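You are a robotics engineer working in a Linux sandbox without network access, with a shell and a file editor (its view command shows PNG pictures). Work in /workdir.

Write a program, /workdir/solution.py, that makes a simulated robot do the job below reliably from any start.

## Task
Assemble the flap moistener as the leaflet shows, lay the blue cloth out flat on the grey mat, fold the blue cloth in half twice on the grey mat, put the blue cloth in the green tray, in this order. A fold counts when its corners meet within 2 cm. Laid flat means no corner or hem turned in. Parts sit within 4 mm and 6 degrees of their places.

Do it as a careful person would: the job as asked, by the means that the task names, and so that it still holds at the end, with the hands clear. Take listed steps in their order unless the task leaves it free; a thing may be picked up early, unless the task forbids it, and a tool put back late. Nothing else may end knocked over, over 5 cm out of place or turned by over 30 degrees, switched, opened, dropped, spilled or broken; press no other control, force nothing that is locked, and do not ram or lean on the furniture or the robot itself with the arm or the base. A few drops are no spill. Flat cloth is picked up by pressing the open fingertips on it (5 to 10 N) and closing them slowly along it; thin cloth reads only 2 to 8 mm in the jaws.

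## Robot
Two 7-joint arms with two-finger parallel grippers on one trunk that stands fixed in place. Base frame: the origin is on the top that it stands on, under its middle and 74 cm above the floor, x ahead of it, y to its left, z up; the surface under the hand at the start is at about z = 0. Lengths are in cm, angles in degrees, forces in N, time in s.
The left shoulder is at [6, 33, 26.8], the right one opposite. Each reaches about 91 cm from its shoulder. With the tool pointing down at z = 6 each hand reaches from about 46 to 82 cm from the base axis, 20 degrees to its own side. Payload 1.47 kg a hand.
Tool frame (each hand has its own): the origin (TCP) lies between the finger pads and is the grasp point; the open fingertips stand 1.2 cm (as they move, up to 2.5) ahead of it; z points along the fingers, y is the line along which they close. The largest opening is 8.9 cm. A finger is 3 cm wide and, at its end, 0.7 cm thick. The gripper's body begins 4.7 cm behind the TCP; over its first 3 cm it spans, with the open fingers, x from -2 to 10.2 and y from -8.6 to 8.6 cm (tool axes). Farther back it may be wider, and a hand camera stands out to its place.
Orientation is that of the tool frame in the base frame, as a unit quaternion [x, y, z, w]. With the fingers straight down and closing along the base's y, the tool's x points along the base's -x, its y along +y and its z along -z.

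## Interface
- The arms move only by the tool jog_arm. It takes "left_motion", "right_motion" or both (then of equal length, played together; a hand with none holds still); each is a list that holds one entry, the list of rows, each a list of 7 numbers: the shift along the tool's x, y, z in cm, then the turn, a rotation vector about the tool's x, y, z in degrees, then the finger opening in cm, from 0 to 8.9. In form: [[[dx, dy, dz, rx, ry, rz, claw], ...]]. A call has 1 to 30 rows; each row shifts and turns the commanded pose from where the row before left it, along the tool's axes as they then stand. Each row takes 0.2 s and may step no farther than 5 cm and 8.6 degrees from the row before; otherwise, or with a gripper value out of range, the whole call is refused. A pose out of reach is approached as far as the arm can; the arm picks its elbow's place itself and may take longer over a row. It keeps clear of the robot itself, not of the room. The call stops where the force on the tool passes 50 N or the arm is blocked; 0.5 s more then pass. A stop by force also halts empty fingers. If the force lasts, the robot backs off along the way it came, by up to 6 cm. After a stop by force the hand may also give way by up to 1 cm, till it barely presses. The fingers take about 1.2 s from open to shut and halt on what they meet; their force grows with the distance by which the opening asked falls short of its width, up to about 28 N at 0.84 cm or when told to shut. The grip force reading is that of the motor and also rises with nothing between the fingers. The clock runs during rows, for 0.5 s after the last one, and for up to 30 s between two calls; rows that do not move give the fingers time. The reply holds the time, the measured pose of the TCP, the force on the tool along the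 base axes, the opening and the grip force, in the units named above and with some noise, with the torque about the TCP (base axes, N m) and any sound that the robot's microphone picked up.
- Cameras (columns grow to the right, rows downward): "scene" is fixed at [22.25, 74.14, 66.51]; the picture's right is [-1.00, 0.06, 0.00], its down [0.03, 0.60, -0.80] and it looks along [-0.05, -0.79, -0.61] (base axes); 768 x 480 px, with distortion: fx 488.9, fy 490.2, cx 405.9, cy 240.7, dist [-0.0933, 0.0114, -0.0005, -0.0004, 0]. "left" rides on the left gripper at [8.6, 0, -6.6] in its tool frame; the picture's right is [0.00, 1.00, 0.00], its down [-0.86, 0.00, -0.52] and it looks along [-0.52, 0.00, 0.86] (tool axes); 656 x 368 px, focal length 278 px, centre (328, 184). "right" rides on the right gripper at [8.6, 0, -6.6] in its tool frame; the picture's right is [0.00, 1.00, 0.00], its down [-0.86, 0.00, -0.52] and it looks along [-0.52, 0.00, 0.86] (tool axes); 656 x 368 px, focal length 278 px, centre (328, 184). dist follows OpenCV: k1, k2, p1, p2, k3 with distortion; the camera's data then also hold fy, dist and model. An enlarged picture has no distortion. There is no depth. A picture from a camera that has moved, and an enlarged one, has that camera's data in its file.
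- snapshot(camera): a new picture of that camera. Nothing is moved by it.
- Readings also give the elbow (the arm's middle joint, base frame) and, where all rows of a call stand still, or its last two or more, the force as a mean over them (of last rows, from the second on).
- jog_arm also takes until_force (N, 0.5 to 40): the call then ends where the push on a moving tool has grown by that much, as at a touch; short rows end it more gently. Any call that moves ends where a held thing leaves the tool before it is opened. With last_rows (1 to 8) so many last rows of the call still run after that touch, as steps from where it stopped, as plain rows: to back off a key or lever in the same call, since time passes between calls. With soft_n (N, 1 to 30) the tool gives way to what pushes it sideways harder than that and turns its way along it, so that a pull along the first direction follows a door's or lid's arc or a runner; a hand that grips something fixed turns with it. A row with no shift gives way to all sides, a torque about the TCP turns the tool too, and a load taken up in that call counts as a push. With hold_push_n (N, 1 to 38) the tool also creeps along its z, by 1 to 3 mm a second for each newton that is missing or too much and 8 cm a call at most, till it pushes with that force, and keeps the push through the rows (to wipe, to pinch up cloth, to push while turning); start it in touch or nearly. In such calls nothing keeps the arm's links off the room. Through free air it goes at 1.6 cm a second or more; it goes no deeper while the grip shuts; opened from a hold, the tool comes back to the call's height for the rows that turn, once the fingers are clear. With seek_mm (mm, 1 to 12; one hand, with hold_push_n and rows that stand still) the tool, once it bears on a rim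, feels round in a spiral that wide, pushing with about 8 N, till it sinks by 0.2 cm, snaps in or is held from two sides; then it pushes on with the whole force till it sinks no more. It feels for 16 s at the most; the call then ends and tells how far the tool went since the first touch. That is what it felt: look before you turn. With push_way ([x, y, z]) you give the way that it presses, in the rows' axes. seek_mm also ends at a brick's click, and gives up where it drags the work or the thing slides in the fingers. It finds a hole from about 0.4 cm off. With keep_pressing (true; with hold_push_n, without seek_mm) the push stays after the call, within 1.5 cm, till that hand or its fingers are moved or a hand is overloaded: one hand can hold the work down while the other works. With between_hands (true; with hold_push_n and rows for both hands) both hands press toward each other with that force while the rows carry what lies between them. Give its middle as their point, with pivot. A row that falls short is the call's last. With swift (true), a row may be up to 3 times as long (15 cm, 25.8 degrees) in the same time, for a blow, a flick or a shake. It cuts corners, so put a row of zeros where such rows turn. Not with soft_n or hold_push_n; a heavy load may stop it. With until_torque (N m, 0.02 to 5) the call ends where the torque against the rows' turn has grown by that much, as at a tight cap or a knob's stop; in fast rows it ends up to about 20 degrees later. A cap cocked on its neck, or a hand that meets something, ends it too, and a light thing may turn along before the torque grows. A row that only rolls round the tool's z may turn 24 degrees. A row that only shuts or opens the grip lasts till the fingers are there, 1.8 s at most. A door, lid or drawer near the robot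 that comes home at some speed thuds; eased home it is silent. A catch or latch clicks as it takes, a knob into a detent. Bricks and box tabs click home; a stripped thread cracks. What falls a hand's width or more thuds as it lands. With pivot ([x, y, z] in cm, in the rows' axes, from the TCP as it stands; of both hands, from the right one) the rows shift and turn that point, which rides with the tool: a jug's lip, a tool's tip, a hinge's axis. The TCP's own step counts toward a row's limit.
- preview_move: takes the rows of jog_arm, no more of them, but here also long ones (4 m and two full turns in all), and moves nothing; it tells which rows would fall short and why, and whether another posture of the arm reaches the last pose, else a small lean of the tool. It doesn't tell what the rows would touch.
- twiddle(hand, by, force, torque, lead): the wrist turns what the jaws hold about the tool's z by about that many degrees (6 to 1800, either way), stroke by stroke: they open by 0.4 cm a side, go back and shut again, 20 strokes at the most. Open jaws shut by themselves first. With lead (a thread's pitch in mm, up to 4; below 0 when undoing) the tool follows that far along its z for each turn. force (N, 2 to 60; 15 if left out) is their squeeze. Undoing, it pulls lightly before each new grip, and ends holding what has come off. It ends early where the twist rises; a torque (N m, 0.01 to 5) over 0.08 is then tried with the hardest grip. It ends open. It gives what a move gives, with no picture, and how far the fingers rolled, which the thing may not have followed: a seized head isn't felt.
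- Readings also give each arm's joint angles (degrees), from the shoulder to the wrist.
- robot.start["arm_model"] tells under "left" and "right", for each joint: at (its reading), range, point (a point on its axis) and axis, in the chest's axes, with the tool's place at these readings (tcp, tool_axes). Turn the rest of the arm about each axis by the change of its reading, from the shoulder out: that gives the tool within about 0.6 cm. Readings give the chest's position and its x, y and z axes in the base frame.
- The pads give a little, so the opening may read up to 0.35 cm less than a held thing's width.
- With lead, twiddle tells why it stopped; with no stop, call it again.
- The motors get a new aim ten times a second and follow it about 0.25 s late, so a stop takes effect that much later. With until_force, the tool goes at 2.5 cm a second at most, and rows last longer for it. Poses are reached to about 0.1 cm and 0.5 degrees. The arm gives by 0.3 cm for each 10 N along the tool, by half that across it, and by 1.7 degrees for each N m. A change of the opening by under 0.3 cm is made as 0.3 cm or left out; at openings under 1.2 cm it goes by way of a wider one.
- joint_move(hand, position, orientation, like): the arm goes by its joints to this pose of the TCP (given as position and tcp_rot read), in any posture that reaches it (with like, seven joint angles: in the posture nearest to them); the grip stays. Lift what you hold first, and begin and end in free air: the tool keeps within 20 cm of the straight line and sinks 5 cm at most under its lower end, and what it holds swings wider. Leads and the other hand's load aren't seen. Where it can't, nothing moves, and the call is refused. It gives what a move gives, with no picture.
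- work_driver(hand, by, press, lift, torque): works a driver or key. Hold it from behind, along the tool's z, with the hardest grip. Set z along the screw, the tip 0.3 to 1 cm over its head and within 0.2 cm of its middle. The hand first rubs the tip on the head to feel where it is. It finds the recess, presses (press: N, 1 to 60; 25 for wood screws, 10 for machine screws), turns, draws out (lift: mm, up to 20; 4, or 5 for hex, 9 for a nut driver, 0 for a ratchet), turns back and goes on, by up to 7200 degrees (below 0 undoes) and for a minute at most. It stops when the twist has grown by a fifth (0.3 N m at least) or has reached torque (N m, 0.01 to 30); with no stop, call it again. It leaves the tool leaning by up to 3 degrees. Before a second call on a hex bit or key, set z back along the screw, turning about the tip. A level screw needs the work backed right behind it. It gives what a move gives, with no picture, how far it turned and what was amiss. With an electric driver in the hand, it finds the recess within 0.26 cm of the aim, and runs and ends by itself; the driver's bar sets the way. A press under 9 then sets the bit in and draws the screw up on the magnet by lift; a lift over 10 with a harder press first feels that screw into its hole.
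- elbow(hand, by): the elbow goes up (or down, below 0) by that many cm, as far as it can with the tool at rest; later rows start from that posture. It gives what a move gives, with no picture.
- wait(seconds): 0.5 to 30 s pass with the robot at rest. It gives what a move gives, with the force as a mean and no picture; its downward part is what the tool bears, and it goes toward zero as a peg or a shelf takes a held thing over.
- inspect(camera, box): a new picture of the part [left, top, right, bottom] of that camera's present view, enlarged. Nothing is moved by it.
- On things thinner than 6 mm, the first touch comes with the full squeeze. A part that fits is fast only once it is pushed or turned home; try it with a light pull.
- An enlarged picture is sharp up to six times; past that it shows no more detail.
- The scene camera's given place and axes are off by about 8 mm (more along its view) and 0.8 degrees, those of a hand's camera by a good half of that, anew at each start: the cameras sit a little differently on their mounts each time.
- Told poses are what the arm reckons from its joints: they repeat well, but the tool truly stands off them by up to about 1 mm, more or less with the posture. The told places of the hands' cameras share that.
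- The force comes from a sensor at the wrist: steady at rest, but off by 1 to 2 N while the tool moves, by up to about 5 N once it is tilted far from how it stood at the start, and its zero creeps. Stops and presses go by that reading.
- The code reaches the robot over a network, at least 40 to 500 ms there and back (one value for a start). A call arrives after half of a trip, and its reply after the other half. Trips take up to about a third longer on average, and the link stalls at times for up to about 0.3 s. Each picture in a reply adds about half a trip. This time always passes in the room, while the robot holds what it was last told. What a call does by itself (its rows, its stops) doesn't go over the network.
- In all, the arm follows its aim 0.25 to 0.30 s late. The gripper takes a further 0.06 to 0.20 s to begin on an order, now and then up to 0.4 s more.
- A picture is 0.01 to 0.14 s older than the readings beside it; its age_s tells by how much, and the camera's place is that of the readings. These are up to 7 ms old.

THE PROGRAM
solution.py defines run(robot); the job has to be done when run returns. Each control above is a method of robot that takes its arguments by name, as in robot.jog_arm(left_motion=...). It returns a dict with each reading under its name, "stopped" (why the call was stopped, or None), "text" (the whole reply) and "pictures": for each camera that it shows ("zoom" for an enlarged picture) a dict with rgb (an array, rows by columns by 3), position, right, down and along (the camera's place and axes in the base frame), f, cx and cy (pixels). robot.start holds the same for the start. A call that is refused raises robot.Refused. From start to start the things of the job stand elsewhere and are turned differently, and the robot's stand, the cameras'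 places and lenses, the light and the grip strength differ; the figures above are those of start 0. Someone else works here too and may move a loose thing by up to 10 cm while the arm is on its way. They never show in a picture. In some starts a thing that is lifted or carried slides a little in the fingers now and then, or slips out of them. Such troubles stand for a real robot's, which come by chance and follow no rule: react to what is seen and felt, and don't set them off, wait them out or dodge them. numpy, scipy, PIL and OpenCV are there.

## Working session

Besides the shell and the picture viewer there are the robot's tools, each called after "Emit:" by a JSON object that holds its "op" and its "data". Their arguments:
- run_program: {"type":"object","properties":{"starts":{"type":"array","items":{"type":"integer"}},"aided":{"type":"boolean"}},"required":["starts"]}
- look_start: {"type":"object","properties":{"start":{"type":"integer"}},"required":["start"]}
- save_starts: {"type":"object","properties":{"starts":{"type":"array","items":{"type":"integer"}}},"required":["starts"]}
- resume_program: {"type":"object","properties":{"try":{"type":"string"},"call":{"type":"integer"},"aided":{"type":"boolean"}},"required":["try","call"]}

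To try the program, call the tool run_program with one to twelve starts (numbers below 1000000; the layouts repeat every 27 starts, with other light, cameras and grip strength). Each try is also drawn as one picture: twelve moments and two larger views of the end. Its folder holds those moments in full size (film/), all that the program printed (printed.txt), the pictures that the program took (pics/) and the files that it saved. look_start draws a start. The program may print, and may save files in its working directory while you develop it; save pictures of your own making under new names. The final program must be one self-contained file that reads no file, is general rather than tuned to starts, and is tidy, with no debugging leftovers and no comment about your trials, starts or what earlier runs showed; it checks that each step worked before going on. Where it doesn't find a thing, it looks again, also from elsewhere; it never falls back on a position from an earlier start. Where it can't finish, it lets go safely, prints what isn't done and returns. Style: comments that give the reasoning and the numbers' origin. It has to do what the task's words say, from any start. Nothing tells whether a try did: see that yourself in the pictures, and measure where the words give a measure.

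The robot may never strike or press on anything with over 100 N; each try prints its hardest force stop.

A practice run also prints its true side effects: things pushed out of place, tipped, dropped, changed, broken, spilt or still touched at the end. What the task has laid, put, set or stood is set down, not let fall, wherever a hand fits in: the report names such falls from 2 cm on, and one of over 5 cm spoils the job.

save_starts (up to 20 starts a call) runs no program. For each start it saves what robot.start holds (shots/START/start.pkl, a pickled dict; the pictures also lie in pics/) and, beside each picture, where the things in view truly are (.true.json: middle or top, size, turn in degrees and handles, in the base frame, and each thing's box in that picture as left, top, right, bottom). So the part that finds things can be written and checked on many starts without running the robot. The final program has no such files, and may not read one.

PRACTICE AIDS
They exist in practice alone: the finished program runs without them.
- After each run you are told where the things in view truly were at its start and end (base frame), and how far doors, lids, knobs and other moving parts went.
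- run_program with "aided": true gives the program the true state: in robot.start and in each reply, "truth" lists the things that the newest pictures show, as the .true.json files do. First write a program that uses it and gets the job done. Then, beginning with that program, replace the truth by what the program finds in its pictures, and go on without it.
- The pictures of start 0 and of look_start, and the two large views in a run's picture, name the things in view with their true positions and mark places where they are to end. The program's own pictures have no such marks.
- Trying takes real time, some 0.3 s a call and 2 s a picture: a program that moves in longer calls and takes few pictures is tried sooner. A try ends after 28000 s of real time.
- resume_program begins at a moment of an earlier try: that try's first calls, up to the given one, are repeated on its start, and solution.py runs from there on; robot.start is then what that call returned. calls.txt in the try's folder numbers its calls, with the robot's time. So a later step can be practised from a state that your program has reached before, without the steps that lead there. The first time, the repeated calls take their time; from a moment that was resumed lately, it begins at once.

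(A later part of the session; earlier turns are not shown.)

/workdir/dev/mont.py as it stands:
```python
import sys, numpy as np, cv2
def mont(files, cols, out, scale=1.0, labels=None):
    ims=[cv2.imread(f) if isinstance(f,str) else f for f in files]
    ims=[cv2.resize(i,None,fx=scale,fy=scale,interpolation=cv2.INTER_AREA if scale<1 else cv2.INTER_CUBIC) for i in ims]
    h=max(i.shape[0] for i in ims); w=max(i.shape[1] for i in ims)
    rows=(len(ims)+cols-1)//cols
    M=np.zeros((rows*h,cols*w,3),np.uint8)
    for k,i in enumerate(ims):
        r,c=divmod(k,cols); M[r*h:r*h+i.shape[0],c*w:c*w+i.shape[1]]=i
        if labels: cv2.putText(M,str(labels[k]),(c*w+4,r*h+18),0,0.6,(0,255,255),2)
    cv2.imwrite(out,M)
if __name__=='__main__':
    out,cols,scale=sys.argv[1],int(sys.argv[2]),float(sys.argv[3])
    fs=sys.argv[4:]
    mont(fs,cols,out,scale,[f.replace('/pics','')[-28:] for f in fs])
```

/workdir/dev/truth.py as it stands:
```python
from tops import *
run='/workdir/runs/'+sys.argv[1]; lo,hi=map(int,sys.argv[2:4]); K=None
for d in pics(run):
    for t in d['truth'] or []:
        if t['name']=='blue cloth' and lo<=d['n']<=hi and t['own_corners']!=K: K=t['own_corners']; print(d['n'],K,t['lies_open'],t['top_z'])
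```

```bash
cd /workdir/dev; grep -n "" ../runs/071_start19/log.txt | sed -n '1,400p' | cut -c1-170 | grep -n -i "moved" | head -5; awk 'NR>=398 && NR<=422' ../runs/071_start19/calls.txt | cut -c1-200; cat seq.py crop.py
```

```text
1:1:24 adopt foot 0.78 [ 26.63 -10.84   0.04] yaw 11.7 tilt 0.7 moved [ 0.04 -0.14  0.04] 
3:3:27 adopt well 0.94 [ 15.25 -22.61  -0.05] yaw 63.9 tilt 0.2 moved [ 0.05 -0.21 -0.05] 
5:5:33 adopt well 0.81 [ 33.76 -17.83   0.99] yaw 11.3 tilt 0.6 moved [ 0.11 -0.01  0.3 ] 
6:6:35 adopt well 0.79 [ 25.17 -11.1    4.08] yaw 11.5 tilt 0.4 moved [ 0.01  0.02 -0.05] 
7:7:36 adopt foot 0.73 [ 26.48 -10.9    0.1 ] yaw 11.7 tilt 1.9 moved [-0.13 -0.05  0.1 ] 
398 864.0 s jog_arm
399 866.4 s jog_arm
400 866.4 s inspect
401 871.6 s jog_arm
402 874.4 s jog_arm
403 878.6 s jog_arm
404 881.0 s jog_arm
405 883.0 s jog_arm
406 885.5 s jog_arm
407 887.9 s jog_arm
408 887.9 s snapshot
409 888.9 s jog_arm
410 889.9 s jog_arm
411 891.7 s jog_arm
412 893.5 s jog_arm
413 895.3 s jog_arm
414 897.6 s jog_arm
415 904.6 s jog_arm
416 910.0 s jog_arm
417 912.7 s jog_arm
418 914.5 s jog_arm
419 914.5 s inspect
420 919.4 s jog_arm
421 922.3 s jog_arm
422 926.4 s jog_arm
from tops import *
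# seq.py cols scale run [first last] : ortho views of the high looks at the cloth, with true corners
run='/workdir/runs/'+sys.argv[3]; n0=[int(l.split()[0]) for l in open(run+'/log.txt') if 'CLOTH BEGINS' in l]; lo=int(sys.argv[4]) if len(sys.argv)>4 else (n0+[0])[0]; hi=int(sys.argv[5]) if len(sys.argv)>5 else 9999
rb=type('R',(),{})(); rb.start=pickle.load(open('/workdir/shots/1/start.pkl','rb')); rig=Rig(rb); M=pickle.load(open(run+'/mounts.pkl','rb')); ims=[];lab=[]; T=None
H=float(os.environ.get('H',24))
for d in pics(run):
    for t in d['truth'] or []:
        if t['name']=='blue cloth': T=t
    h=d['tag']
    if h in HANDS and lo<=d['n']<=hi and d['pic']['position'][2]>25 and T:
        if lab and K==T['own_corners']: continue
        K=T['own_corners']; rig.take(d['read']); rig.arms[h].mount[:]=M[h]; v=View(d['pic'],rig.arms[h],[]); c=np.array(T['centre'][:2])
        im,P=ortho(v,c,int(H),int(120/H)); im=(255*(im/255.)**0.7).astype(np.uint8)
        for i,k in enumerate(T['own_corners']): cv2.circle(im,P(k),4,(0,0,255),1); cv2.putText(im,str(i),(P(k)[0]+5,P(k)[1]),0,0.4,(0,255,255),1)
        ims.append(im); lab.append('%d %d,%d'%(d['n'],*c))
mont(ims,int(sys.argv[1]),'/workdir/view/a.png',float(sys.argv[2]),lab)
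from tops import *
# crop.py cols scale run:n ... : ortho close-ups with raised contrast
rb=type('R',(),{})(); rb.start=pickle.load(open('/workdir/shots/1/start.pkl','rb')); rig=Rig(rb); ims=[];lab=[]; H=float(os.environ.get('H',11))
for a in sys.argv[3:]:
    run,ns=a.split(':'); run='/workdir/runs/'+run; M=pickle.load(open(run+'/mounts.pkl','rb')); T=None
    for d in pics(run):
        for t in d['truth'] or []:
            if t['name']=='blue cloth': T=t
        h=d['tag']
        if h in HANDS and str(d['n']) in ns.split(','):
            rig.take(d['read']); rig.arms[h].mount[:]=M[h]; v=View(d['pic'],rig.arms[h],[]); c=np.array(T['centre'][:2])
            if os.environ.get('RAW'): im=np.ascontiguousarray(v.rgb[...,::-1]); P=lambda k:v.project(np.array(k)).astype(int).tolist()
            else:
                ch=Chart(c,H,H/180); im=np.nan_to_num(np.dstack([ch.lay(v,np.float32(v.rgb[...,k]),0.8) for k in (2,1,0)])); P=lambda k:((v.on_level(v.project(np.array(k)),0.8)[:2]-c+H)/ch.step).astype(int).tolist()
            g=v.rgb[navy(v)>0.8][:,::-1].mean(0); im=np.ascontiguousarray(np.clip((im-g)*2+140,0,255).astype(np.uint8))
            for i,k in enumerate(T['own_corners']): cv2.circle(im,P(k),3,(0,0,255),1); cv2.putText(im,str(i),(P(k)[0]+5,P(k)[1]),0,0.4,(0,255,255),1)
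            ims.append(im); lab.append('%s %d'%(run.split('start')[1],d['n']))
mont(ims,int(sys.argv[1]),'/workdir/view/a.png',float(sys.argv[2]),lab)
```

```bash
cd /workdir; cat src/f_cloth_see.py
```

```text
# ---------------------------------------------------------------------------------------------
# Seeing the cloth
# ---------------------------------------------------------------------------------------------

CLOTH_SIDE = 28.4        # the cloth is square; measured on it lying flat
OUTLINE_STEP = 0.2       # spacing of the points of an outline
CLOTH_BLUE = 0.8         # navy() reads about 1.4 on the cloth and under 0.3 on the mat and the top


def resample(loop, step):
    loop = np.vstack([loop, loop[:1]])
    along = np.r_[0, np.cumsum(np.linalg.norm(np.diff(loop, axis=0), axis=1))]
    marks = np.arange(0, along[-1] - step / 2, step)
    return np.c_[np.interp(marks, along, loop[:, 0]), np.interp(marks, along, loop[:, 1])]


def area_of(loop):
    x, y = np.asarray(loop).T
    return float(x @ np.roll(y, -1) - y @ np.roll(x, -1)) / 2


def left_of(v):
    return np.stack([-v[..., 1], v[..., 0]], axis=-1)


def line_through(points):
    """(point, unit direction) of the line along these points, from the first toward the last."""
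    vx, vy, x, y = cv2.fitLine(np.float32(points), cv2.DIST_L1, 0, 0.001, 0.001).ravel()
    along = np.array([vx, vy], float)
    return np.array([x, y], float), along * np.sign(along @ (points[-1] - points[0]))


def meeting(first, second):
    """Where two lines (point, direction) cross."""
    s = np.linalg.lstsq(np.c_[first[1], -second[1]], second[0] - first[0], rcond=None)[0]
    return first[0] + s[0] * first[1]


def bulge(points):
    """How far a run of points strays from the straight line between its ends."""
    return float(np.abs((points - points[0]) @ left_of(unit(points[-1] - points[0]))).max())


def depth_in(loop, xy):
    """How far a point lies inside a loop (below 0: outside)."""
    return cv2.pointPolygonTest(np.float32(loop), (float(xy[0]), float(xy[1])), True)


class Corner:
    """A corner of an outline; `legs` are the lengths of straight outline ahead and behind.

    Where its tip is curled, `xy` is where its sides would meet and `cut` is how much is missing.
    """

    def __init__(self, loop, index):
        runs = [loop[(index + sense * np.arange(len(loop) // 2)) % len(loop)] for sense in (1, -1)]
        lines, self.xy = [line_through(run[3:17]) for run in runs], loop[index]
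        for first, last, near in ((3, 17, 0.6), (22, 50, 4.5)):
            sides = [line_through(run[first:last]) for run in runs]
            if (max(bulge(run[first:last]) for run in runs) < 0.35
                    and dist(meeting(*sides), loop[index]) < near
                    and (first < 10 or (abs(sides[0][1] @ sides[1][1]) < 0.35
                                        and depth_in(loop, meeting(*sides)) < 0.3))):
                lines, self.xy = sides, meeting(*sides)
        self.index, self.ways = index, [line[1] for line in lines]
        self.cut = max(-depth_in(loop, self.xy), 0.0)
        self.inward = unit(self.ways[0] + self.ways[1])
        self.angle = float(np.degrees(np.arccos(np.clip(self.ways[0] @ self.ways[1], -1, 1))))
        self.legs = [OUTLINE_STEP * next((n for n in range(5, len(run), 3) if bulge(run[:n]) > 0.6),
                                         len(run)) for run in runs]

    def oddness(self):
        """0 for a right angle, as one of the cloth's own corners makes; 1 when 40 degrees off."""
        return max(abs(self.angle - 90) - 8, 0) / 32


class Outline:
    """The cloth's outline on the top, anticlockwise."""

    def __init__(self, loop):
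        self.loop = resample(loop if area_of(loop) > 0 else loop[::-1], OUTLINE_STEP)
        self.area, self.centre = area_of(self.loop), self.loop.mean(axis=0)
        ahead, behind = (np.roll(self.loop, k, axis=0) - self.loop for k in (-10, 10))
        angles = np.degrees(np.arctan2((left_of(ahead) * behind).sum(1), (ahead * behind).sum(1)))
        angles %= 360
        sharpest = ndimage.minimum_filter1d(angles, 17, mode="wrap")
        self.corners = []
        for index in np.flatnonzero((angles == sharpest) & (angles < 145)):
            corner = Corner(self.loop, index)
            if all(dist(corner.xy, other.xy) > 1 for other in self.corners):
                self.corners.append(corner)

    def run(self, first, last):
        """The points from one index on to another."""
        count = len(self.loop)
        return self.loop[(first + np.arange((last - first) % count + 1)) % count]

    def depth(self, xy):
        return depth_in(self.loop, xy)

    def hems(self):
        """(doubt, corner, corner) for each stretch of the outline that may be a whole hem."""
        found = []
        for first, last in itertools.permutations(self.corners, 2):
            run = np.vstack([first.xy, self.run(first.index, last.index)[22:-22], last.xy])
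            length = np.linalg.norm(np.diff(run, axis=0), axis=1).sum()
            if len(run) > 2 and 19 < dist(first.xy, last.xy) < CLOTH_SIDE + 2 and length < CLOTH_SIDE + 6:
                found.append((max(abs(length - CLOTH_SIDE) - 0.6, 0) / 4 + bulge(run) / 6
                              + (first.oddness() + last.oddness()) / 2
                              + (first.cut + last.cut) / 10, first, last))
        return sorted(found, key=lambda hem: hem[0])

    def ends(self):
        """The two points that lie farthest apart, as corners."""
        spans = np.linalg.norm(self.loop[:, None] - self.loop[None], axis=2)
        return [Corner(self.loop, index) for index in np.unravel_index(spans.argmax(), spans.shape)]

    def quad(self):
        """The four corners in which the lines along its four sides meet, anticlockwise."""
        box = cv2.boxPoints(cv2.minAreaRect(np.float32(self.loop)))
        box = box if area_of(box) > 0 else box[::-1]
        ends = [int(np.argmin(np.linalg.norm(self.loop - corner, axis=1))) for corner in box]
        runs = [self.run(a, b) for a, b in zip(ends, np.roll(ends, -1))]
        if min(map(len, runs)) < 20:
            return np.array(box, float)
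        lines = [line_through(run[len(run) // 10:-len(run) // 10]) for run in runs]
        return np.array([meeting(lines[k - 1], lines[k]) for k in range(4)])


def sides_of(quad):
    return np.linalg.norm(np.roll(quad, -1, axis=0) - quad, axis=1)


def rectangle_at(middle, along, length, width):
    """The corners of a rectangle, anticlockwise."""
    signs = np.array([(-1, -1), (1, -1), (1, 1), (-1, 1)])
    return middle + signs * (length / 2, width / 2) @ np.array([along, left_of(along)])


def cover_of(quad, count):
    """A grid of points over a rectangle, from edge to edge."""
    return np.linspace(np.linspace(quad[0], quad[1], count),
                       np.linspace(quad[3], quad[2], count), count).reshape(-1, 2)


def normals_of(quad):
    """The directions from a rectangle's middle to its four sides."""
    return [unit(quad[k] + quad[k - 1] - 2 * quad.mean(axis=0)) for k in range(4)]


def trace_cloth(views, centre, reach, level):
    """(outline, whether all of it shows) of the largest blue patch round a point, or (None, False).

    Each place is taken from the first of the views that shows it.
    """
    chart = Chart(centre, reach, reach / 300)
    blue = chart.lay(views[0], navy(views[0]), level)
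    for view in views[1:]:
        blue = np.where(np.isnan(blue), chart.lay(view, navy(view), level), blue)
    mask = cv2.morphologyEx(np.uint8(np.nan_to_num(blue) > CLOTH_BLUE), cv2.MORPH_OPEN,
                            np.ones((3, 3), np.uint8))
    contours = cv2.findContours(mask, cv2.RETR_EXTERNAL, cv2.CHAIN_APPROX_NONE)[0]
    contour = max(contours, key=cv2.contourArea, default=None)
    if contour is None or cv2.contourArea(contour) * chart.step ** 2 < 60:
        return None, False
    columns, rows = contour[:, 0].T
    unseen = ndimage.binary_dilation(np.isnan(blue), iterations=3, border_value=1)
    loop = ndimage.gaussian_filter1d(chart.xy[rows, columns], 1.5, axis=0, mode="wrap")
    return Outline(loop), not unseen[rows, columns].any()
```

```bash
cd /workdir/dev; RAW=1 python3 crop.py 2 1 071_start19:400,408,419,427; python3 truth.py 071_start19 398 410; cat t_room.py tops.py | cut -c1-220
```

```text
400 [[42.7, 34.6, 1.0], [42.4, 34.8, 0.1], [42.3, 6.6, 0.1], [41.9, 7.7, 2.0]] 0.5 2.0
408 [[42.7, 34.5, 1.2], [42.4, 34.9, 0.1], [42.3, 6.6, 0.1], [41.9, 7.7, 2.0]] 0.5 2.0
# offline: a run's room, and the outline at one of its looks
from draw import *
from tops import pics
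def room_of(run,n=None):
    run='/workdir/runs/'+run; rb=type('R',(),{})(); rb.start=pickle.load(open('/workdir/shots/1/start.pkl','rb')); rig=Rig(rb)
    for k,(c,d) in pickle.load(open(run+'/room.pkl','rb')).items(): o=object.__new__(globals()[c]); o.__dict__=d; rig.obstacles[k]=o
    mat=pickle.load(open(run+'/mat.pkl','rb'))[0]; M=pickle.load(open(run+'/mounts.pkl','rb')); job=Folder(rig,mat,mat); out=None
    for d in pics(run) if n else ():
        if d['n']==n:
            rig.take(d['read']); h=d['tag']; rig.arms[h].mount[:]=M[h]; job.views=[job.masked(View(d['pic'],rig.arms[h],[]))]; out=trace_cloth(job.views,(28,0),72,0.2)[0]; out=trace_cloth(job.views,out.centre,36,0.2)[0]
    return rig,mat,job,out
def survey_views(run):
    run='/workdir/runs/'+run; rb=type('R',(),{})(); rb.start=pickle.load(open('/workdir/shots/1/start.pkl','rb')); rig=Rig(rb); M=pickle.load(open(run+'/mounts.pkl','rb')); vs=[]; T={}
    for d in pics(run):
        for t in d['truth'] or []: T.setdefault(t['name'],t)
        h=d['tag']
        if h in HANDS and d['pic']['position'][2]>44 and d['n']<42 and len(vs)==(d['n']-4)//3*2+(d['n']-4)%3-1:
            rig.take(d['read']); arm=rig.arms[h]; arm.mount[:]=M[h]; o=rig.other(arm)
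            vs.append(View(d['pic'],arm,np.vstack([MAST,arm.spheres(arm.q,arm.opening)[0][arm.link_of<=4],*o.spheres(o.q,o.opening)])))
    return vs,T
# ortho views of the cloth in the top pictures of runs: tops.py run...
import sys,os,pickle; sys.path.insert(0,'/workdir/dev')
from mont import mont
src=''.join(open('/workdir/src/'+f).read() for f in sorted(os.listdir('/workdir/src')) if f.endswith('.py')); exec(src)
def pics(run):
    f=open(run+'/pics.pkl','rb')
    while True:
        try: d=pickle.load(f)
        except EOFError: return
        d['pic']['rgb']=cv2.imdecode(d['pic']['png'],1)[...,::-1]
        d['T']={}
        for x in d['truth'] or []: d['T'].setdefault(x['name'],{}).update(x)
        yield d
class _R: pass
def load(run,lo=1,hi=9999,mounts=None):
    rb=_R(); rb.start=pickle.load(open('/workdir/shots/1/start.pkl','rb')); rig=Rig(rb); out=[]; T={}
    if mounts is not None:
        for h in HANDS: rig.arms[h].mount[:]=mounts[h]
    for d in pics(run):
        for k,x in d['T'].items(): T.setdefault(k,{}).update(x)
        if d['tag'] not in HANDS or not lo<=d['n']<=hi: continue
        rig.take(d['read'])
        v=View(d['pic'],rig.arms[d['tag']],np.vstack([MAST]+[a.spheres(a.q,a.opening)[0] for a in rig.arms.values()])); v.n=d['n']; v.T=d['T']; v.TT={k:dict(x) for k,x in T.items()}; v.read=d['read']; out.append(v)
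    return rig,out,T
def ortho(v,c,half=22,s=7,z=0.2):
    g=(np.arange(2*half*s)+0.5)/s-half; P=np.stack([c[0]-g[:,None]+0*g[None],c[1]-g[None]+0*g[:,None],np.full((len(g),len(g)),z)],-1)
    u=v.project(P).astype(np.float32); im=cv2.remap(np.ascontiguousarray(v.rgb[...,::-1]),u[...,0],u[...,1],cv2.INTER_CUBIC)
    return im,lambda p:(int((c[1]-p[1]+half)*s),int((c[0]-p[0]+half)*s))
if __name__=='__main__0':
    ims=[];lab=[]
    for run in sys.argv[2:]:
        for d in pics(run):
            v=View(d['pic']); t=d['T'].get('blue cloth')
            if d['n'] and t and t["top_z"]<14 and v.told_r[2,2]<-0.96 and v.told_p[2]>45 and d['cam']!='scene':
                im,P=ortho(v,t['centre'])
                for i,c in enumerate(t['own_corners']): cv2.circle(im,P(c),7,(0,0,255),1); cv2.putText(im,str(i),(P(c)[0]+7,P(c)[1]),0,0.45,(0,255,255),1)
                ims.append(im);lab.append('%s:%d %.2f'%(run.split('start')[1],d['n'],t['lies_open']))
    mont(ims,int(sys.argv[1]),'/workdir/view/a.png',1,lab)
```

View /workdir/view/a.png

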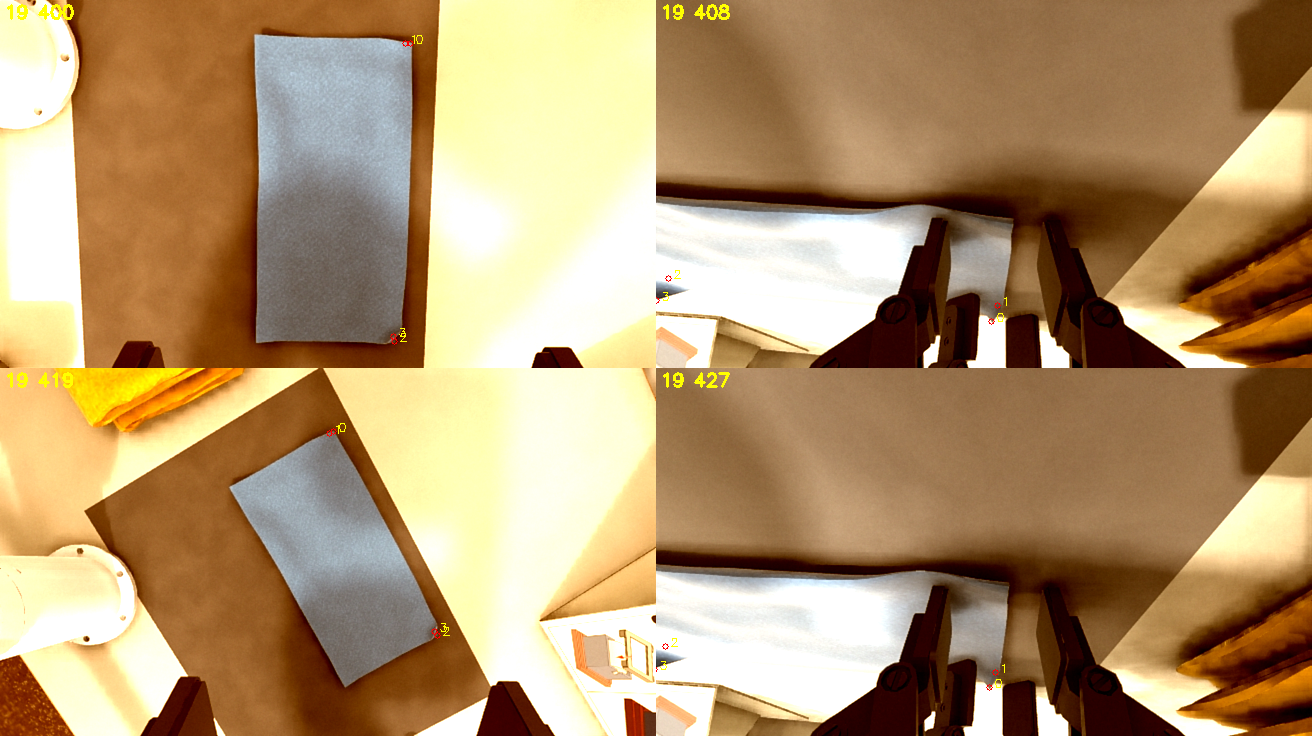

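```bash
cd /workdir; cat src/d_camera.py
```

```text
# ---------------------------------------------------------------------------------------------
# Pictures
# ---------------------------------------------------------------------------------------------

class View:
    """A picture from a hand's camera.

    `mount` is the camera's error on its mount (a shift and a turn, in its own axes). All views
    of one camera share that array, so that calibrating it corrects them all.
    """

    def __init__(self, picture, arm, robot_spheres):
        self.rgb = np.asarray(picture["rgb"])
        self.hand, self.mount = arm.name, arm.mount
        self.told_p = np.array(picture["position"], float)
        told = np.array([picture["right"], picture["down"], picture["along"]], float).T
        self.told_r = Rotation.from_matrix(told).as_matrix()
        self.focal = float(picture["f"])
        self.middle = np.array([picture["cx"], picture["cy"]], float) - 0.5
        self.size = np.array(self.rgb.shape[1::-1])
        # Ratios of brightness and colour hold in any light, so all work is done on logarithms.
        self.log = np.log(cv2.GaussianBlur(self.rgb.astype(np.float32), (0, 0), 0.6) + 12)
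        self.free = np.ones(self.rgb.shape[:2], np.uint8)
        for piece in finger_outlines(arm.opening):
            self.hide(piece @ arm.r.T + arm.p)
        p, r = self.pose()
        for *centre, radius in robot_spheres:
            if (centre - p) @ r[:, 2] > radius + 4:
                self.hide(centre + (radius + 0.6) * BALL)

    def hide(self, points):
        """Mark the outline of these points as showing nothing of the top."""
        pixels = np.clip(self.project(points), -3000, 3000)
        cv2.fillConvexPoly(self.free, cv2.convexHull(np.int32(pixels)), 0)

    def pose(self, mount=None):
        mount = self.mount if mount is None else mount
        return self.told_p + self.told_r @ mount[:3], self.told_r @ from_rotvec(mount[3:])

    def project(self, points, mount=None):
        """Pixels of points in the base frame; far outside the picture for those behind it."""
        p, r = self.pose(mount)
        local = (np.asarray(points, float) - p) @ r
        return local[..., :2] / np.maximum(local[..., 2:], 1e-3) * self.focal + self.middle

    def rays(self, pixels):
        flat = (np.asarray(pixels, float) - self.middle) / self.focal
        return np.concatenate([flat, np.ones_like(flat[..., :1])], axis=-1) @ self.pose()[1].T

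    def on_level(self, pixels, z):
        """Where the rays through these pixels meet the level z."""
        p, rays = self.pose()[0], self.rays(pixels)
        return p + rays * ((z - p[2]) / np.minimum(rays[..., 2:], -1e-3))

    def sample(self, picture, pixels):
        pixels = np.clip(pixels, -9, 9000).astype(np.float32)
        return cv2.remap(picture, pixels[..., 0], pixels[..., 1], cv2.INTER_LINEAR)

    def shows(self, pixels):
        """Whether these pixels lie in the picture, with nothing of the robot before them."""
        u, v = np.moveaxis(np.clip(np.rint(pixels), -1, self.size).astype(int), -1, 0)
        inside = (u > 0) & (v > 0) & (u < self.size[0] - 1) & (v < self.size[1] - 1)
        return inside & (self.free[v * inside, u * inside] > 0)


BALL = np.array([unit(d) for d in itertools.product((-1, 0, 1), repeat=3) if any(d)])


class Chart:
    """A level grid over a square of the top, on which pictures are laid together."""

    def __init__(self, centre, half, step):
        marks = np.arange(-half, half + step / 2, step)
        self.xy = np.stack(np.meshgrid(centre[0] + marks, centre[1] + marks), axis=-1)
        self.step = step

    def lay(self, view, picture, z):
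        """A picture's values on the level z, NaN where the view does not show it."""
        pixels = view.project(np.dstack([self.xy, np.full(self.xy.shape[:2], z)]))
        values = view.sample(picture, pixels)
        values[~view.shows(pixels)] = np.nan
        return values

    def merge(self, views, cue, z):
        """The median over the views of cue(view): what stands off the level z drops out."""
        layers = np.sort([self.lay(view, cue(view), z) for view in views], axis=0)
        count = np.isfinite(layers).sum(axis=0, keepdims=True)
        low, high = (np.take_along_axis(layers, np.maximum(count - k, 0) // 2, 0) for k in (1, 0))
        return ((low + high) / 2)[0]

    def stamp(self, points, weights):
        """A kernel that sums a chart's values at these offsets with these weights."""
        cells = np.rint(np.asarray(points)[:, :2] / self.step).astype(int)
        reach = np.abs(cells).max()
        kernel = np.zeros((2 * reach + 1, 2 * reach + 1), np.float32)
        np.add.at(kernel, (cells[:, 1] + reach, cells[:, 0] + reach), weights)
        return kernel

    def peak(self, scores):
        index = np.unravel_index(np.argmax(scores), scores.shape)
        return float(scores[index]), self.xy[index]


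def gather(chart_values, kernel):
    return cv2.filter2D(np.nan_to_num(chart_values).astype(np.float32), -1, kernel,
                        borderType=cv2.BORDER_CONSTANT)


def rectangle(length, width, z, step, margin=0.0):
    """Points along the sides of a rectangle, and the outward normals there."""
    points, normals = [], []
    for normal, out, span in (((1, 0), length, width), ((0, 1), width, length)):
        along = np.arange(0, span / 2 - margin, step)
        for sign, s in itertools.product((1, -1), np.r_[-along[:0:-1], along]):
            n = sign * np.array([*normal, 0.0])
            points.append(n * out / 2 + np.cross(UP, n) * s + UP * z)
            normals.append(n)
    return np.array(points), np.array(normals)


def placed(points, pose):
    """Points of a thing's own frame in the base frame; a pose is (x, y, yaw)."""
    return points @ turn(UP, pose[2]).T + at(pose, 0)


def across_edges(view, points, tangents, reach):
    """(pixels, normals, offsets, slopes) of the colours across the edges through these points."""
    pixels = view.project(points)
    along = view.project(points + 0.05 * tangents) - pixels
    normals = along[:, ::-1] * (-1, 1) / np.maximum(np.hypot(*along.T), 1e-9)[:, None]
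    offsets = np.arange(-reach - 1, reach + 1.25, 0.5)
    colours = view.sample(view.log, pixels[:, None] + offsets[None, :, None] * normals[:, None])
    return pixels, normals, offsets[2:-2], colours[:, 4:] - colours[:, :-4]


def strongest(offsets, strength):
    """The offset of each row's peak, between the samples, and the peak's height."""
    rows, index = np.arange(len(strength)), np.argmax(strength[:, 1:-1], axis=1) + 1
    a, b, c = (strength[rows, index + k] for k in (-1, 0, 1))
    shift = np.clip((a - c) / np.minimum(2 * (a - 2 * b + c), -1e-6), -0.5, 0.5)
    return offsets[index] + 0.5 * shift, b
```

```bash
cd /workdir; cat src/c_robot.py src/g_pair.py
```

```text
class Rig:
    """Both arms, with what is known of the things round them."""

    def __init__(self, robot):
        self.robot = robot
        self.arms = {name: Arm(name, robot.start) for name in HANDS}
        self.obstacles = {}

    def other(self, arm):
        return self.arms["left" if arm.name == "right" else "right"]

    # ---- clearance ----

    def clearance(self, arm, q, opening, skip=(), other=None, load=None):
        """The least gap of the arm in posture q to the room, the mast, itself and `other`.

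        `other` holds the other arm's spheres and `load` those of a held thing, in tool axes.
        Gaps to the robot count 1 cm less, as its own guard keeps about that margin.
        """
        if q is None:
            return -99.0
        links, body, fingers = arm.spheres(q, opening)
        hand = np.vstack([body, fingers])
        if load is not None or arm.halts:
            p, r = arm.chain(q)[:2]
        if load is not None:
            hand = np.vstack([hand, np.c_[load[:, :3] @ r.T + p, load[:, 3]]])
        moving = np.vstack([links[arm.link_of >= 2], hand])
        least = min(gap(moving, MAST), gap(hand, links[arm.link_of <= 3]),
                    gap(links[arm.link_of == 6], links[arm.link_of <= 2]) + 1.0) - 1.0
        if other is not None:
            least = min(least, gap(moving, other) - 1.0)
        least = min(least, float((body[:, 2] - body[:, 3]).min()) + 1.0)
        if any(dist(p, halt_p) < 5 and np.trace(r.T @ halt_r) > 2.7 for halt_p, halt_r in arm.halts):
            least = min(least, 0.0)
        for name, thing in self.obstacles.items():
            if name not in skip:
                least = min(least, float((thing.distance(moving[:, :3]) - moving[:, 3]).min()))
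        return least

    def free(self, points, skip=()):
        """How far something that lay on these points would be from things, robot and the top's edge."""
        feet = np.vstack([MAST[:1]] + [arm.shape[:1] for arm in self.arms.values()])
        edge = WALL_FROM_MAT + EDGE_FROM_MAT - self.obstacles["wall"].distance(points).max()
        return min(gap(np.c_[points, np.zeros(len(points))], feet), edge,
                   *(thing.distance(points).min() for name, thing in self.obstacles.items()
                     if name not in skip))

    def bulk(self, arm, q=None, opening=None):
        """All of an arm's spheres, as it stands or in posture q, for the other arm to keep off.

        The guard stops an arm about 1.4 cm sooner before the other's base and shoulder.
        """
        links, body, fingers = arm.spheres(arm.q if q is None else q,
                                           arm.claw if opening is None else opening)
        links[arm.link_of <= 2, 3] += 1.4
        return np.vstack([links, body, fingers])

    def trunk(self, arm):
        """The part of bulk() that stays where it is in any posture."""
        return arm.shape[arm.link_of <= 1] + (0, 0, 0, 1.4)

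    def best_posture(self, arm, p, r, opening, skip=(), other=None, enough=2.5):
        """(clearance, posture) for a pose; the elbow swings aside only where that gains room."""
        best = (-99.0, None)
        for swing in (0, 30, -30, 55, -55):
            q = arm.posture(p, r, swing)
            room = self.clearance(arm, q, opening, skip, other)
            room = min(room, enough) - abs(swing) / 40 if swing else room
            if room > best[0]:
                best = (room, q)
            if best[0] >= enough - abs(swing) / 40 or (q is None and dist(p[:2], arm.base) > 30):
                break
        return best

    # ---- calls ----

    def take(self, reply):
        for arm in self.arms.values():
            arm.read(reply)
        return reply

    def jog(self, paths, **options):
        """Lead one or both hands through {arm: [(position, axes, opening), ...]}.

        Returns why the robot stopped, or None; raises Trouble where an arm fell short.
        """
        count = max(len(path) for path in paths.values())
        for first in range(0, count, 30):
            motions = {}
            for arm, path in paths.items():
                rows = []
                for index in range(first, min(first + 30, count)):
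                    p, r, claw = path[min(index, len(path) - 1)]
                    rows.append([*(arm.aim_r.T @ (p - arm.aim_p)).tolist(),
                                 *rotvec(arm.aim_r.T @ r).tolist(), float(claw)])
                    arm.aim_p, arm.aim_r, arm.claw = p, r, claw
                motions[arm.name + "_motion"] = [rows]
            reply = self.take(self.robot.jog_arm(**motions, **options))
            short = "out of reach" in reply["text"]
            astray = [arm for arm in paths if dist(arm.aim_p, arm.p) > 0.7]
            for arm in paths:
                if short or arm in astray or reply["stopped"] or "hold_push_n" in options:
                    arm.aim_p, arm.aim_r = arm.p, arm.r
            if reply["stopped"]:
                return reply["stopped"]
            if short and astray:
                astray[0].halts.append((astray[0].p, astray[0].r))
                raise Trouble(f"the {astray[0].name} arm cannot reach its aim")
        return None

    @staticmethod
    def line(start, end, step=4.0, count=None):
        """Poses along the straight way between two (position, axes, opening)."""
        (p0, r0, c0), (p1, r1, c1) = start, end
        swing = rotvec(r0.T @ r1)
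        count = count or int(max(1, np.ceil(dist(p0, p1) / step),
                                 np.ceil(np.linalg.norm(swing) / 8.0)))
        return [(p0 + (np.asarray(p1) - p0) * s, r0 @ from_rotvec(swing * s), c0 + (c1 - c0) * s)
                for s in np.arange(1, count + 1) / count]

    def move(self, arm, p=None, r=None, claw=None, step=4.0, **options):
        """Go straight to a pose; what is left out stays as it is."""
        claw = arm.claw if claw is None else claw
        end = (arm.aim_p if p is None else np.asarray(p, float),
               arm.aim_r if r is None else r, claw)
        return self.jog({arm: self.line((arm.aim_p, arm.aim_r, claw), end, step)}, **options)

    def move_both(self, stations, step=3.0, **options):
        """Lead hands in step through stations, each {arm: (position, axes, opening)}."""
        now = {arm: (arm.aim_p, arm.aim_r, arm.claw) for arm in stations[0]}
        paths = {arm: [] for arm in now}
        for station in stations:
            count = max(len(self.line(now[arm], station[arm], step)) for arm in now)
            for arm in now:
                paths[arm] += self.line(now[arm], station[arm], count=count)
            now = station
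        return self.jog(paths, **options)

    def settle(self, arm, p, r, within=0.03):
        """Trim the pose until the joints report it: a plain move may end 1 mm and 0.5 deg off."""
        for _ in range(3):
            if dist(arm.p, p) < within and np.linalg.norm(rotvec(arm.r.T @ r)) < 0.3:
                break
            arm.aim_p, arm.aim_r = arm.p, arm.r
            self.move(arm, p, r)

    def repose(self, arm, q):
        """Bring the arm into posture q by its joints."""
        p, r = arm.chain(q)[:2]
        try:
            self.take(self.robot.joint_move(
                hand=arm.name, position=p.tolist(), like=q.tolist(),
                orientation=Rotation.from_matrix(r).as_quat().tolist()))
        except self.robot.Refused as refusal:
            raise Trouble(f"the {arm.name} arm cannot change its posture: {refusal}") from None
        arm.aim_p, arm.aim_r = (p, r) if dist(p, arm.p) < 0.5 else (arm.p, arm.r)

    # ---- ways through the room ----

    def sweep(self, arm, q0, q1):
        """Postures from q0 to q1, so close together that each is one row from the last."""
        count = 1
        while True:
            qs = np.linspace(q0, q1, count + 1)
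            poses = [arm.chain(q)[:2] for q in qs]
            worst = max(max(dist(a[0], b[0]) / 4.2, np.linalg.norm(rotvec(a[1].T @ b[1])) / 7.8)
                        for a, b in zip(poses, poses[1:]))
            if worst <= 1:
                return list(qs[1:])
            count = max(count + 1, int(count * worst))

    def climb(self, arm, q, height, drift):
        """Postures that take the tool up to this height, or None.

        Close to the robot it also drifts forward, out from under the shoulders.
        """
        p, r = arm.chain(q)[:2]
        top, qs = at(p[:2] + (drift * (p[0] < 22), 0), max(height, p[2])), [q]
        if dist(p, top) > 0.2:
            for point in np.linspace(p, top, int(np.ceil(dist(p, top) / 4)) + 1)[1:]:
                qs.append(arm.follow(point, r, qs[-1]))
                if qs[-1] is None:
                    return None
        return qs

    def route(self, arm, goal, opening, other, skip=(), load=None):
        """Postures of the lowest safe way, up, across by the joints and down; or None."""
        def room(q):
            return self.clearance(arm, q, opening, skip, other, load)

        start = arm.follow(arm.aim_p, arm.aim_r, arm.q)
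        start = arm.q if start is None else start
        # Close to its ends the way may be as tight as they are.
        at_start, at_goal = min(room(start) - 0.5, 2.0), min(room(goal) - 0.5, 2.0)
        low = min(arm.p[2], arm.chain(goal)[0][2])
        best, heights = (-1.2, None), [h for h in (7, 9, 11, 14, 18, 24, 31, 38, 45) if h > low + 1]
        for drift, height in itertools.product((0, 12), [low] + heights):
            rise, fall = (self.climb(arm, q, height, drift) for q in (start, goal))
            if rise is None or fall is None:
                continue
            upright = min(min(map(room, rise)) - at_start, min(map(room, fall)) - at_goal)
            for across in self.crossings(arm, rise[-1], fall[-1]):
                if min(arm.chain(q)[0][2] for q in across) < min(height - 1.0, 14):
                    continue
                spare = min(upright, min(map(room, across)) - max(min(at_start, at_goal), 1.0))
                if spare > best[0]:
                    best = (spare, rise[1:] + across + fall[-2::-1])
                if spare >= 0:
                    return best[1]
        return best[1]

    def crossings(self, arm, q0, q1):
        """Ways between two postures: direct, then bowed outward round the mast or the base."""
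        middle = (q0 + q1) / 2
        p, r = arm.chain(middle)[:2]
        p[2] = max(p[2], min(arm.chain(q)[0][2] for q in (q0, q1)))
        out = at(unit(p[:2] - arm.base), 0)
        for shift in (0 * out, 6 * out, -6 * out, 12 * out, np.array([12.0, 0, 0])):
            via = arm.follow(p + shift, r, middle)
            if via is not None:
                yield self.sweep(arm, q0, via) + self.sweep(arm, via, q1)

    def fixed_bulk(self, arm):
        """The spheres of an arm that others must go round: an idle arm makes way but its base."""
        return self.bulk(arm) if arm.busy else self.trunk(arm)

    def make_way(self, arm, spheres, always=False):
        """Swing an idle arm aside, unless it is well clear of these spheres already."""
        def aside(q, enough):
            """The shoulder cannot get far, but its bulge can be turned away."""
            _, shoulder, rest = np.split(self.bulk(arm, q), np.searchsorted(arm.link_of, (2, 3)))
            return min(gap(rest, spheres), enough) + 5 * min(gap(shoulder[1:], spheres) - 3.0, 0)

        if arm.busy or (aside(arm.q, 8) == 8 and not always):
            return
        other, parks = self.bulk(self.other(arm)), []
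        for bearing, radius in itertools.product(range(-135, 136, 15), (30, 40)):
            pose = at(arm.base + radius * way(bearing), 36), hand_down(bearing)
            q = arm.posture(*pose)
            if self.clearance(arm, q, FULL_OPEN, (), self.trunk(self.other(arm))) > 3:
                parks.append((aside(q, 12) - np.abs(q - arm.q)[:4].max() / 30, q, pose))
        for _, q, pose in sorted(parks, key=lambda park: -park[0])[:8]:
            postures = self.route(arm, q, arm.opening, other)
            if postures is not None:
                return self.drive(arm, postures, (*pose, arm.claw))
        raise Trouble(f"the {arm.name} arm cannot make way")

    def regroup(self):
        """After trouble: lift both hands and park them well apart, to begin afresh from there."""
        for arm in self.arms.values():
            arm.busy = False
            self.withdraw(arm)
        waiting = sorted(self.arms.values(), key=lambda arm: -dist(arm.p[:2], arm.base))
        for arm in waiting * 2:
            with contextlib.suppress(Trouble):
                if arm in waiting:
                    self.make_way(arm, self.bulk(self.other(arm)), always=True)
                    waiting.remove(arm)

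    def travel(self, arm, p, r, claw=None, skip=(), load=None, also_clear=None):
        """Take the hand to a pose anywhere, round the known obstacles and the other arm."""
        claw = arm.claw if claw is None else claw
        p, widest, other = np.asarray(p, float), max(claw, arm.opening), self.other(arm)
        goal = self.best_posture(arm, p, r, claw, skip, self.fixed_bulk(other))[1]
        postures = None if goal is None else self.route(
            arm, goal, widest, self.fixed_bulk(other), skip, load)
        if postures is not None and not other.busy:
            swept = [self.bulk(arm, q, widest) for q in postures[::-2]]
            self.make_way(other, np.vstack(swept + ([] if also_clear is None else [also_clear])))
            postures = self.route(arm, goal, widest, self.bulk(other), skip, load)
        if postures is None:
            raise Trouble(f"the {arm.name} arm has no free way to {np.round(p)}")
        self.drive(arm, postures, (p, r, claw))

    def drive(self, arm, postures, end):
        path = [(*arm.chain(q)[:2], end[2]) for q in postures[:-1]] + [end]
        path = [pose for a, b in zip([(arm.aim_p, arm.aim_r, end[2])] + path, path)
                for pose in self.line(a, b, 4.8)]
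        stopped = self.jog({arm: path})
        if stopped:
            raise Trouble(stopped)
        # The robot picks the elbow's place itself; bring it back where it has wandered.
        if abs(arm.q[2] - postures[-1][2]) > 22 and arm.p[2] > 12 and not arm.busy:
            with contextlib.suppress(Trouble):
                self.repose(arm, postures[-1])

    def withdraw(self, arm, height=12.0):
        """Take a hand up and out of a tight place, by short steps toward more room."""
        other = self.bulk(self.other(arm))
        steps = [3 * UP] + [at(way(angle) * 3, rise) for rise in (3, 0) for angle in range(0, 360, 45)]

        def room(p):
            return min(self.clearance(arm, arm.follow(p, arm.r, arm.q), arm.claw, (), other), 2.0)

        for _ in range(10):
            if arm.p[2] > height and room(arm.p) > 1:
                return
            step = max(steps, key=lambda step: room(arm.p + step) + step[2] / 5)
            try:
                self.move(arm, arm.p + step, arm.r, until_force=8)
            except Trouble:
                steps = [other_step for other_step in steps if other_step is not step]

    # ---- looking ----

    def look(self, arm, points=None):
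        """A view from this hand's camera; enlarged to these points, if any are given."""
        if points is None:
            picture = self.robot.snapshot(camera=arm.name)["pictures"][arm.name]
        else:
            box = arm.frame_round(points)
            picture = self.robot.inspect(camera=arm.name, box=box)["pictures"]["zoom"]
        own, other = arm.spheres(arm.q, arm.opening)[0][arm.link_of <= 4], self.other(arm)
        view = View(picture, arm, np.vstack([MAST, own, *other.spheres(other.q, other.opening)]))
        if "leaflet" in self.obstacles:
            hide_leaflet(view, self.obstacles["leaflet"])
        return view

    def look_down(self, points, distance, enlarge=False, not_from=None):
        """Take an idle hand to where its camera shows these points well, and return its view."""
        middle, options = np.mean(points, axis=0), []
        for arm in [arm for arm in self.arms.values() if not arm.busy]:
            other = self.fixed_bulk(self.other(arm))
            for side, tilt in itertools.product(range(0, 360, 30), (0, 12, 24)):
                # The fingers fill the foot of the picture, so the points go 7 degrees higher up.
                r = hand_down(side, CAMERA_LEAN - 7 - tilt)
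                eye = middle - distance * (r @ turn((0, 1, 0), 7 - CAMERA_LEAN))[:, 2]
                p = eye - r @ CAMERA_AT
                q = arm.posture(p, r)
                room = self.clearance(arm, q, FULL_OPEN, (), other)
                if room < 1.5 or (not_from is not None and dist(eye, not_from) < distance / 4):
                    continue
                sight = np.vstack([beads(eye + (x - eye) * 0.3, x + UP * 2, 1.5) for x in points])
                robot = np.vstack([MAST, other, self.bulk(arm, q)[:np.sum(arm.link_of <= 4)]])
                score = (min(room, 3) + min(gap(sight, robot), 0) - tilt / 20
                         - np.abs(q - arm.q).max() / 80 - max(abs(q[6]) - 110, 0) / 30)
                options.append((score, arm, p, r, sight))
        for _, arm, p, r, sight in sorted(options, key=lambda option: -option[0])[:4]:
            try:
                self.travel(arm, p, r, FULL_OPEN, also_clear=sight)
                return self.look(arm, points if enlarge else None)
            except Trouble:
                continue
        raise Trouble(f"no hand gets a view of {np.round(middle)}")


# ---------------------------------------------------------------------------------------------
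# Fitting the arms to ways of the fingertips
# ---------------------------------------------------------------------------------------------

LEANS = [np.zeros(2)] + [size * way(angle) for size in (14, 28) for angle in range(0, 360, 45)]
LEAST_ROOM = 0.3         # no pose with less clearance is used
NO_WAY = (-99.0, None)


def tip_pose(tip, side, opening, lean=(0.0, 0.0)):
    """(position, axes, opening) with the fingertips at `tip` and the wrist leaning by `lean`.

    The height is that of their lowest edge: a pad is 3 cm wide and 0.7 cm thick.
    """
    r = from_rotvec([-lean[1], lean[0], 0.0]) @ hand_down(side)
    rise = 1.5 * abs(r[2, 0]) + (opening / 2 + 0.7) * abs(r[2, 1])
    return np.asarray(tip, float) + UP * rise - r[:, 2] * tip_lead(opening), r, opening


class Spot:
    """Where a hand's fingertips are to be, with the heading of its camera and its opening."""

    def __init__(self, xy, z, side, opening=0.0, lean=(0.0, 0.0), stiff=False):
        self.tip, self.side, self.opening, self.lean = at(xy, z), side, opening, np.array(lean)
        self.key, self.stiff = tuple(np.round(np.r_[self.tip, side % 360, opening, lean], 1)), stiff

    def leans(self):
        """The further leans that it allows. On the top, both fingertips have to touch, so there
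        the hand may only rock along the pads."""
        if self.stiff:
            return LEANS[:1]
        return LEANS if self.tip[2] > 0 else [rock * way(self.side) for rock in (0, 10, -10, 20, -20)]

    def cost(self, lean):
        """Leaning does most harm where the cloth is taken up or laid down."""
        return np.linalg.norm(lean) / np.interp(self.tip[2], (0, 2.5, 8), (15, 20, 50))

    def pose(self, lean):
        """A pad that leans touches the top with its edge, so that edge goes to the place."""
        shift = at(unit(lean), 0) * -0.8 * (self.tip[2] <= 0)
        return tip_pose(self.tip + shift, self.side, self.opening, self.lean + lean)


class Planner:
    """Fits one or two arms to a row of stations {arm: Spot}, leaning the hands only if need be."""

    def __init__(self, rig):
        self.rig, self.known = rig, {}

    def option(self, arm, spot, lean):
        """(clearance, pose, posture, spheres) of one arm, were the other out of its way."""
        key = (arm.name, spot.key, *np.round(lean))
            rig, pose = self.rig, spot.pose(lean)
            q = arm.posture(pose[0], pose[1])
            room = rig.clearance(arm, q, spot.opening, (), rig.trunk(rig.other(arm)))
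            self.known[key] = (room, pose, q, None if q is None else rig.bulk(arm, q, spot.opening))

    def fit(self, arm, spot, floor, other=None):
        """(score, pose, posture, spheres) of the least leaning option that has room."""
        best = (-99.0, None, None, None)
        for lean in spot.leans():
            if max(best[0], floor) >= 2.0 - spot.cost(lean):
                break
            room, pose, q, bulk = self.option(arm, spot, lean)
            if room > LEAST_ROOM and other is not None:
                room = min(room, gap(bulk, other) - 1.0)
            if room > LEAST_ROOM:
                score = min(room, 2.0) - spot.cost(lean) - max(abs(q[6]) - 125, 0) / 30
                best = max(best, (score, pose, q, bulk), key=lambda fit: fit[0])
        return best

    def plan(self, stations, floor=-1.0):
        """(score, poses): the least clearance, less a little for leaning; NO_WAY under `floor`."""
        least, poses, before = 2.0, [], {}
        for station in stations:
            fits = {arm: self.fit(arm, spot, floor) for arm, spot in station.items()}
            if min(fit[0] for fit in fits.values()) < floor:
                return NO_WAY
            if len(fits) == 2 and gap(*(fit[3] for fit in fits.values())) < 3:
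                for arm in list(fits) * 2:
                    others = fits[self.rig.other(arm)][3]
                    fits[arm] = max(self.fit(arm, station[arm], floor, others),
                                    (-98.0, *fits[arm][1:]), key=lambda fit: fit[0])
            least = min(least, *(fit[0] for fit in fits.values()))
            # The wrist cannot roll through its stop between two stations.
            if least < floor or any(abs(fits[arm][2][6] - before[arm][2][6]) > 130 for arm in before):
                return NO_WAY
            before = fits
            poses.append({arm: fit[1] for arm, fit in fits.items()})
        return least, poses

    def passable(self, poses):
        """Whether the arms keep clear on the straight ways between these stations too."""
        rig = self.rig
        for start, end in zip(poses, poses[1:]):
            count = max(len(rig.line(start[arm], end[arm])) for arm in start) // 2 + 1
            ways = {arm: rig.line(start[arm], end[arm], count=count)[:-1] for arm in start}
            for index in range(count - 1):
                qs = {arm: arm.posture(*ways[arm][index][:2]) for arm in start}
                if any(q is None for q in qs.values()):
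                    return False
                for arm, q in qs.items():
                    other = rig.other(arm)
                    spheres = rig.bulk(other, qs[other], 0) if other in qs else rig.trunk(other)
                    if rig.clearance(arm, q, ways[arm][index][2], (), spheres) < 0:
                        return False
        return True

    def one_hand(self, ways, floor=-1.5):
        """(arm, poses, index) for the best of these (cost, spots) with either hand, or None."""
        best = (floor, None)
        for index, (cost, spots) in enumerate(ways):
            for arm in self.rig.arms.values():
                score, poses = self.plan([{arm: spot} for spot in spots], best[0] + cost)
                if poses is not None and score - cost > best[0] and self.passable(poses):
                    best = (score - cost, (arm, poses, index))
        return best[1]

    def approach(self, poses):
        """Bring the hands to the first of these stations, and an idle arm out of their way."""
        rig, hovers = self.rig, poses[0]
        for arm in hovers if len(hovers) == 1 else ():
            rig.make_way(rig.other(arm), np.vstack(
                [rig.bulk(arm, arm.posture(*pose[arm][:2])) for pose in poses]))
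        for order in itertools.permutations(hovers):
            try:
                for arm in order:
                    rig.travel(arm, *hovers[arm])
                    arm.busy = True
                return
            except Trouble as trouble:
                last = trouble
                for arm in hovers:
                    arm.busy = False
        raise last
```

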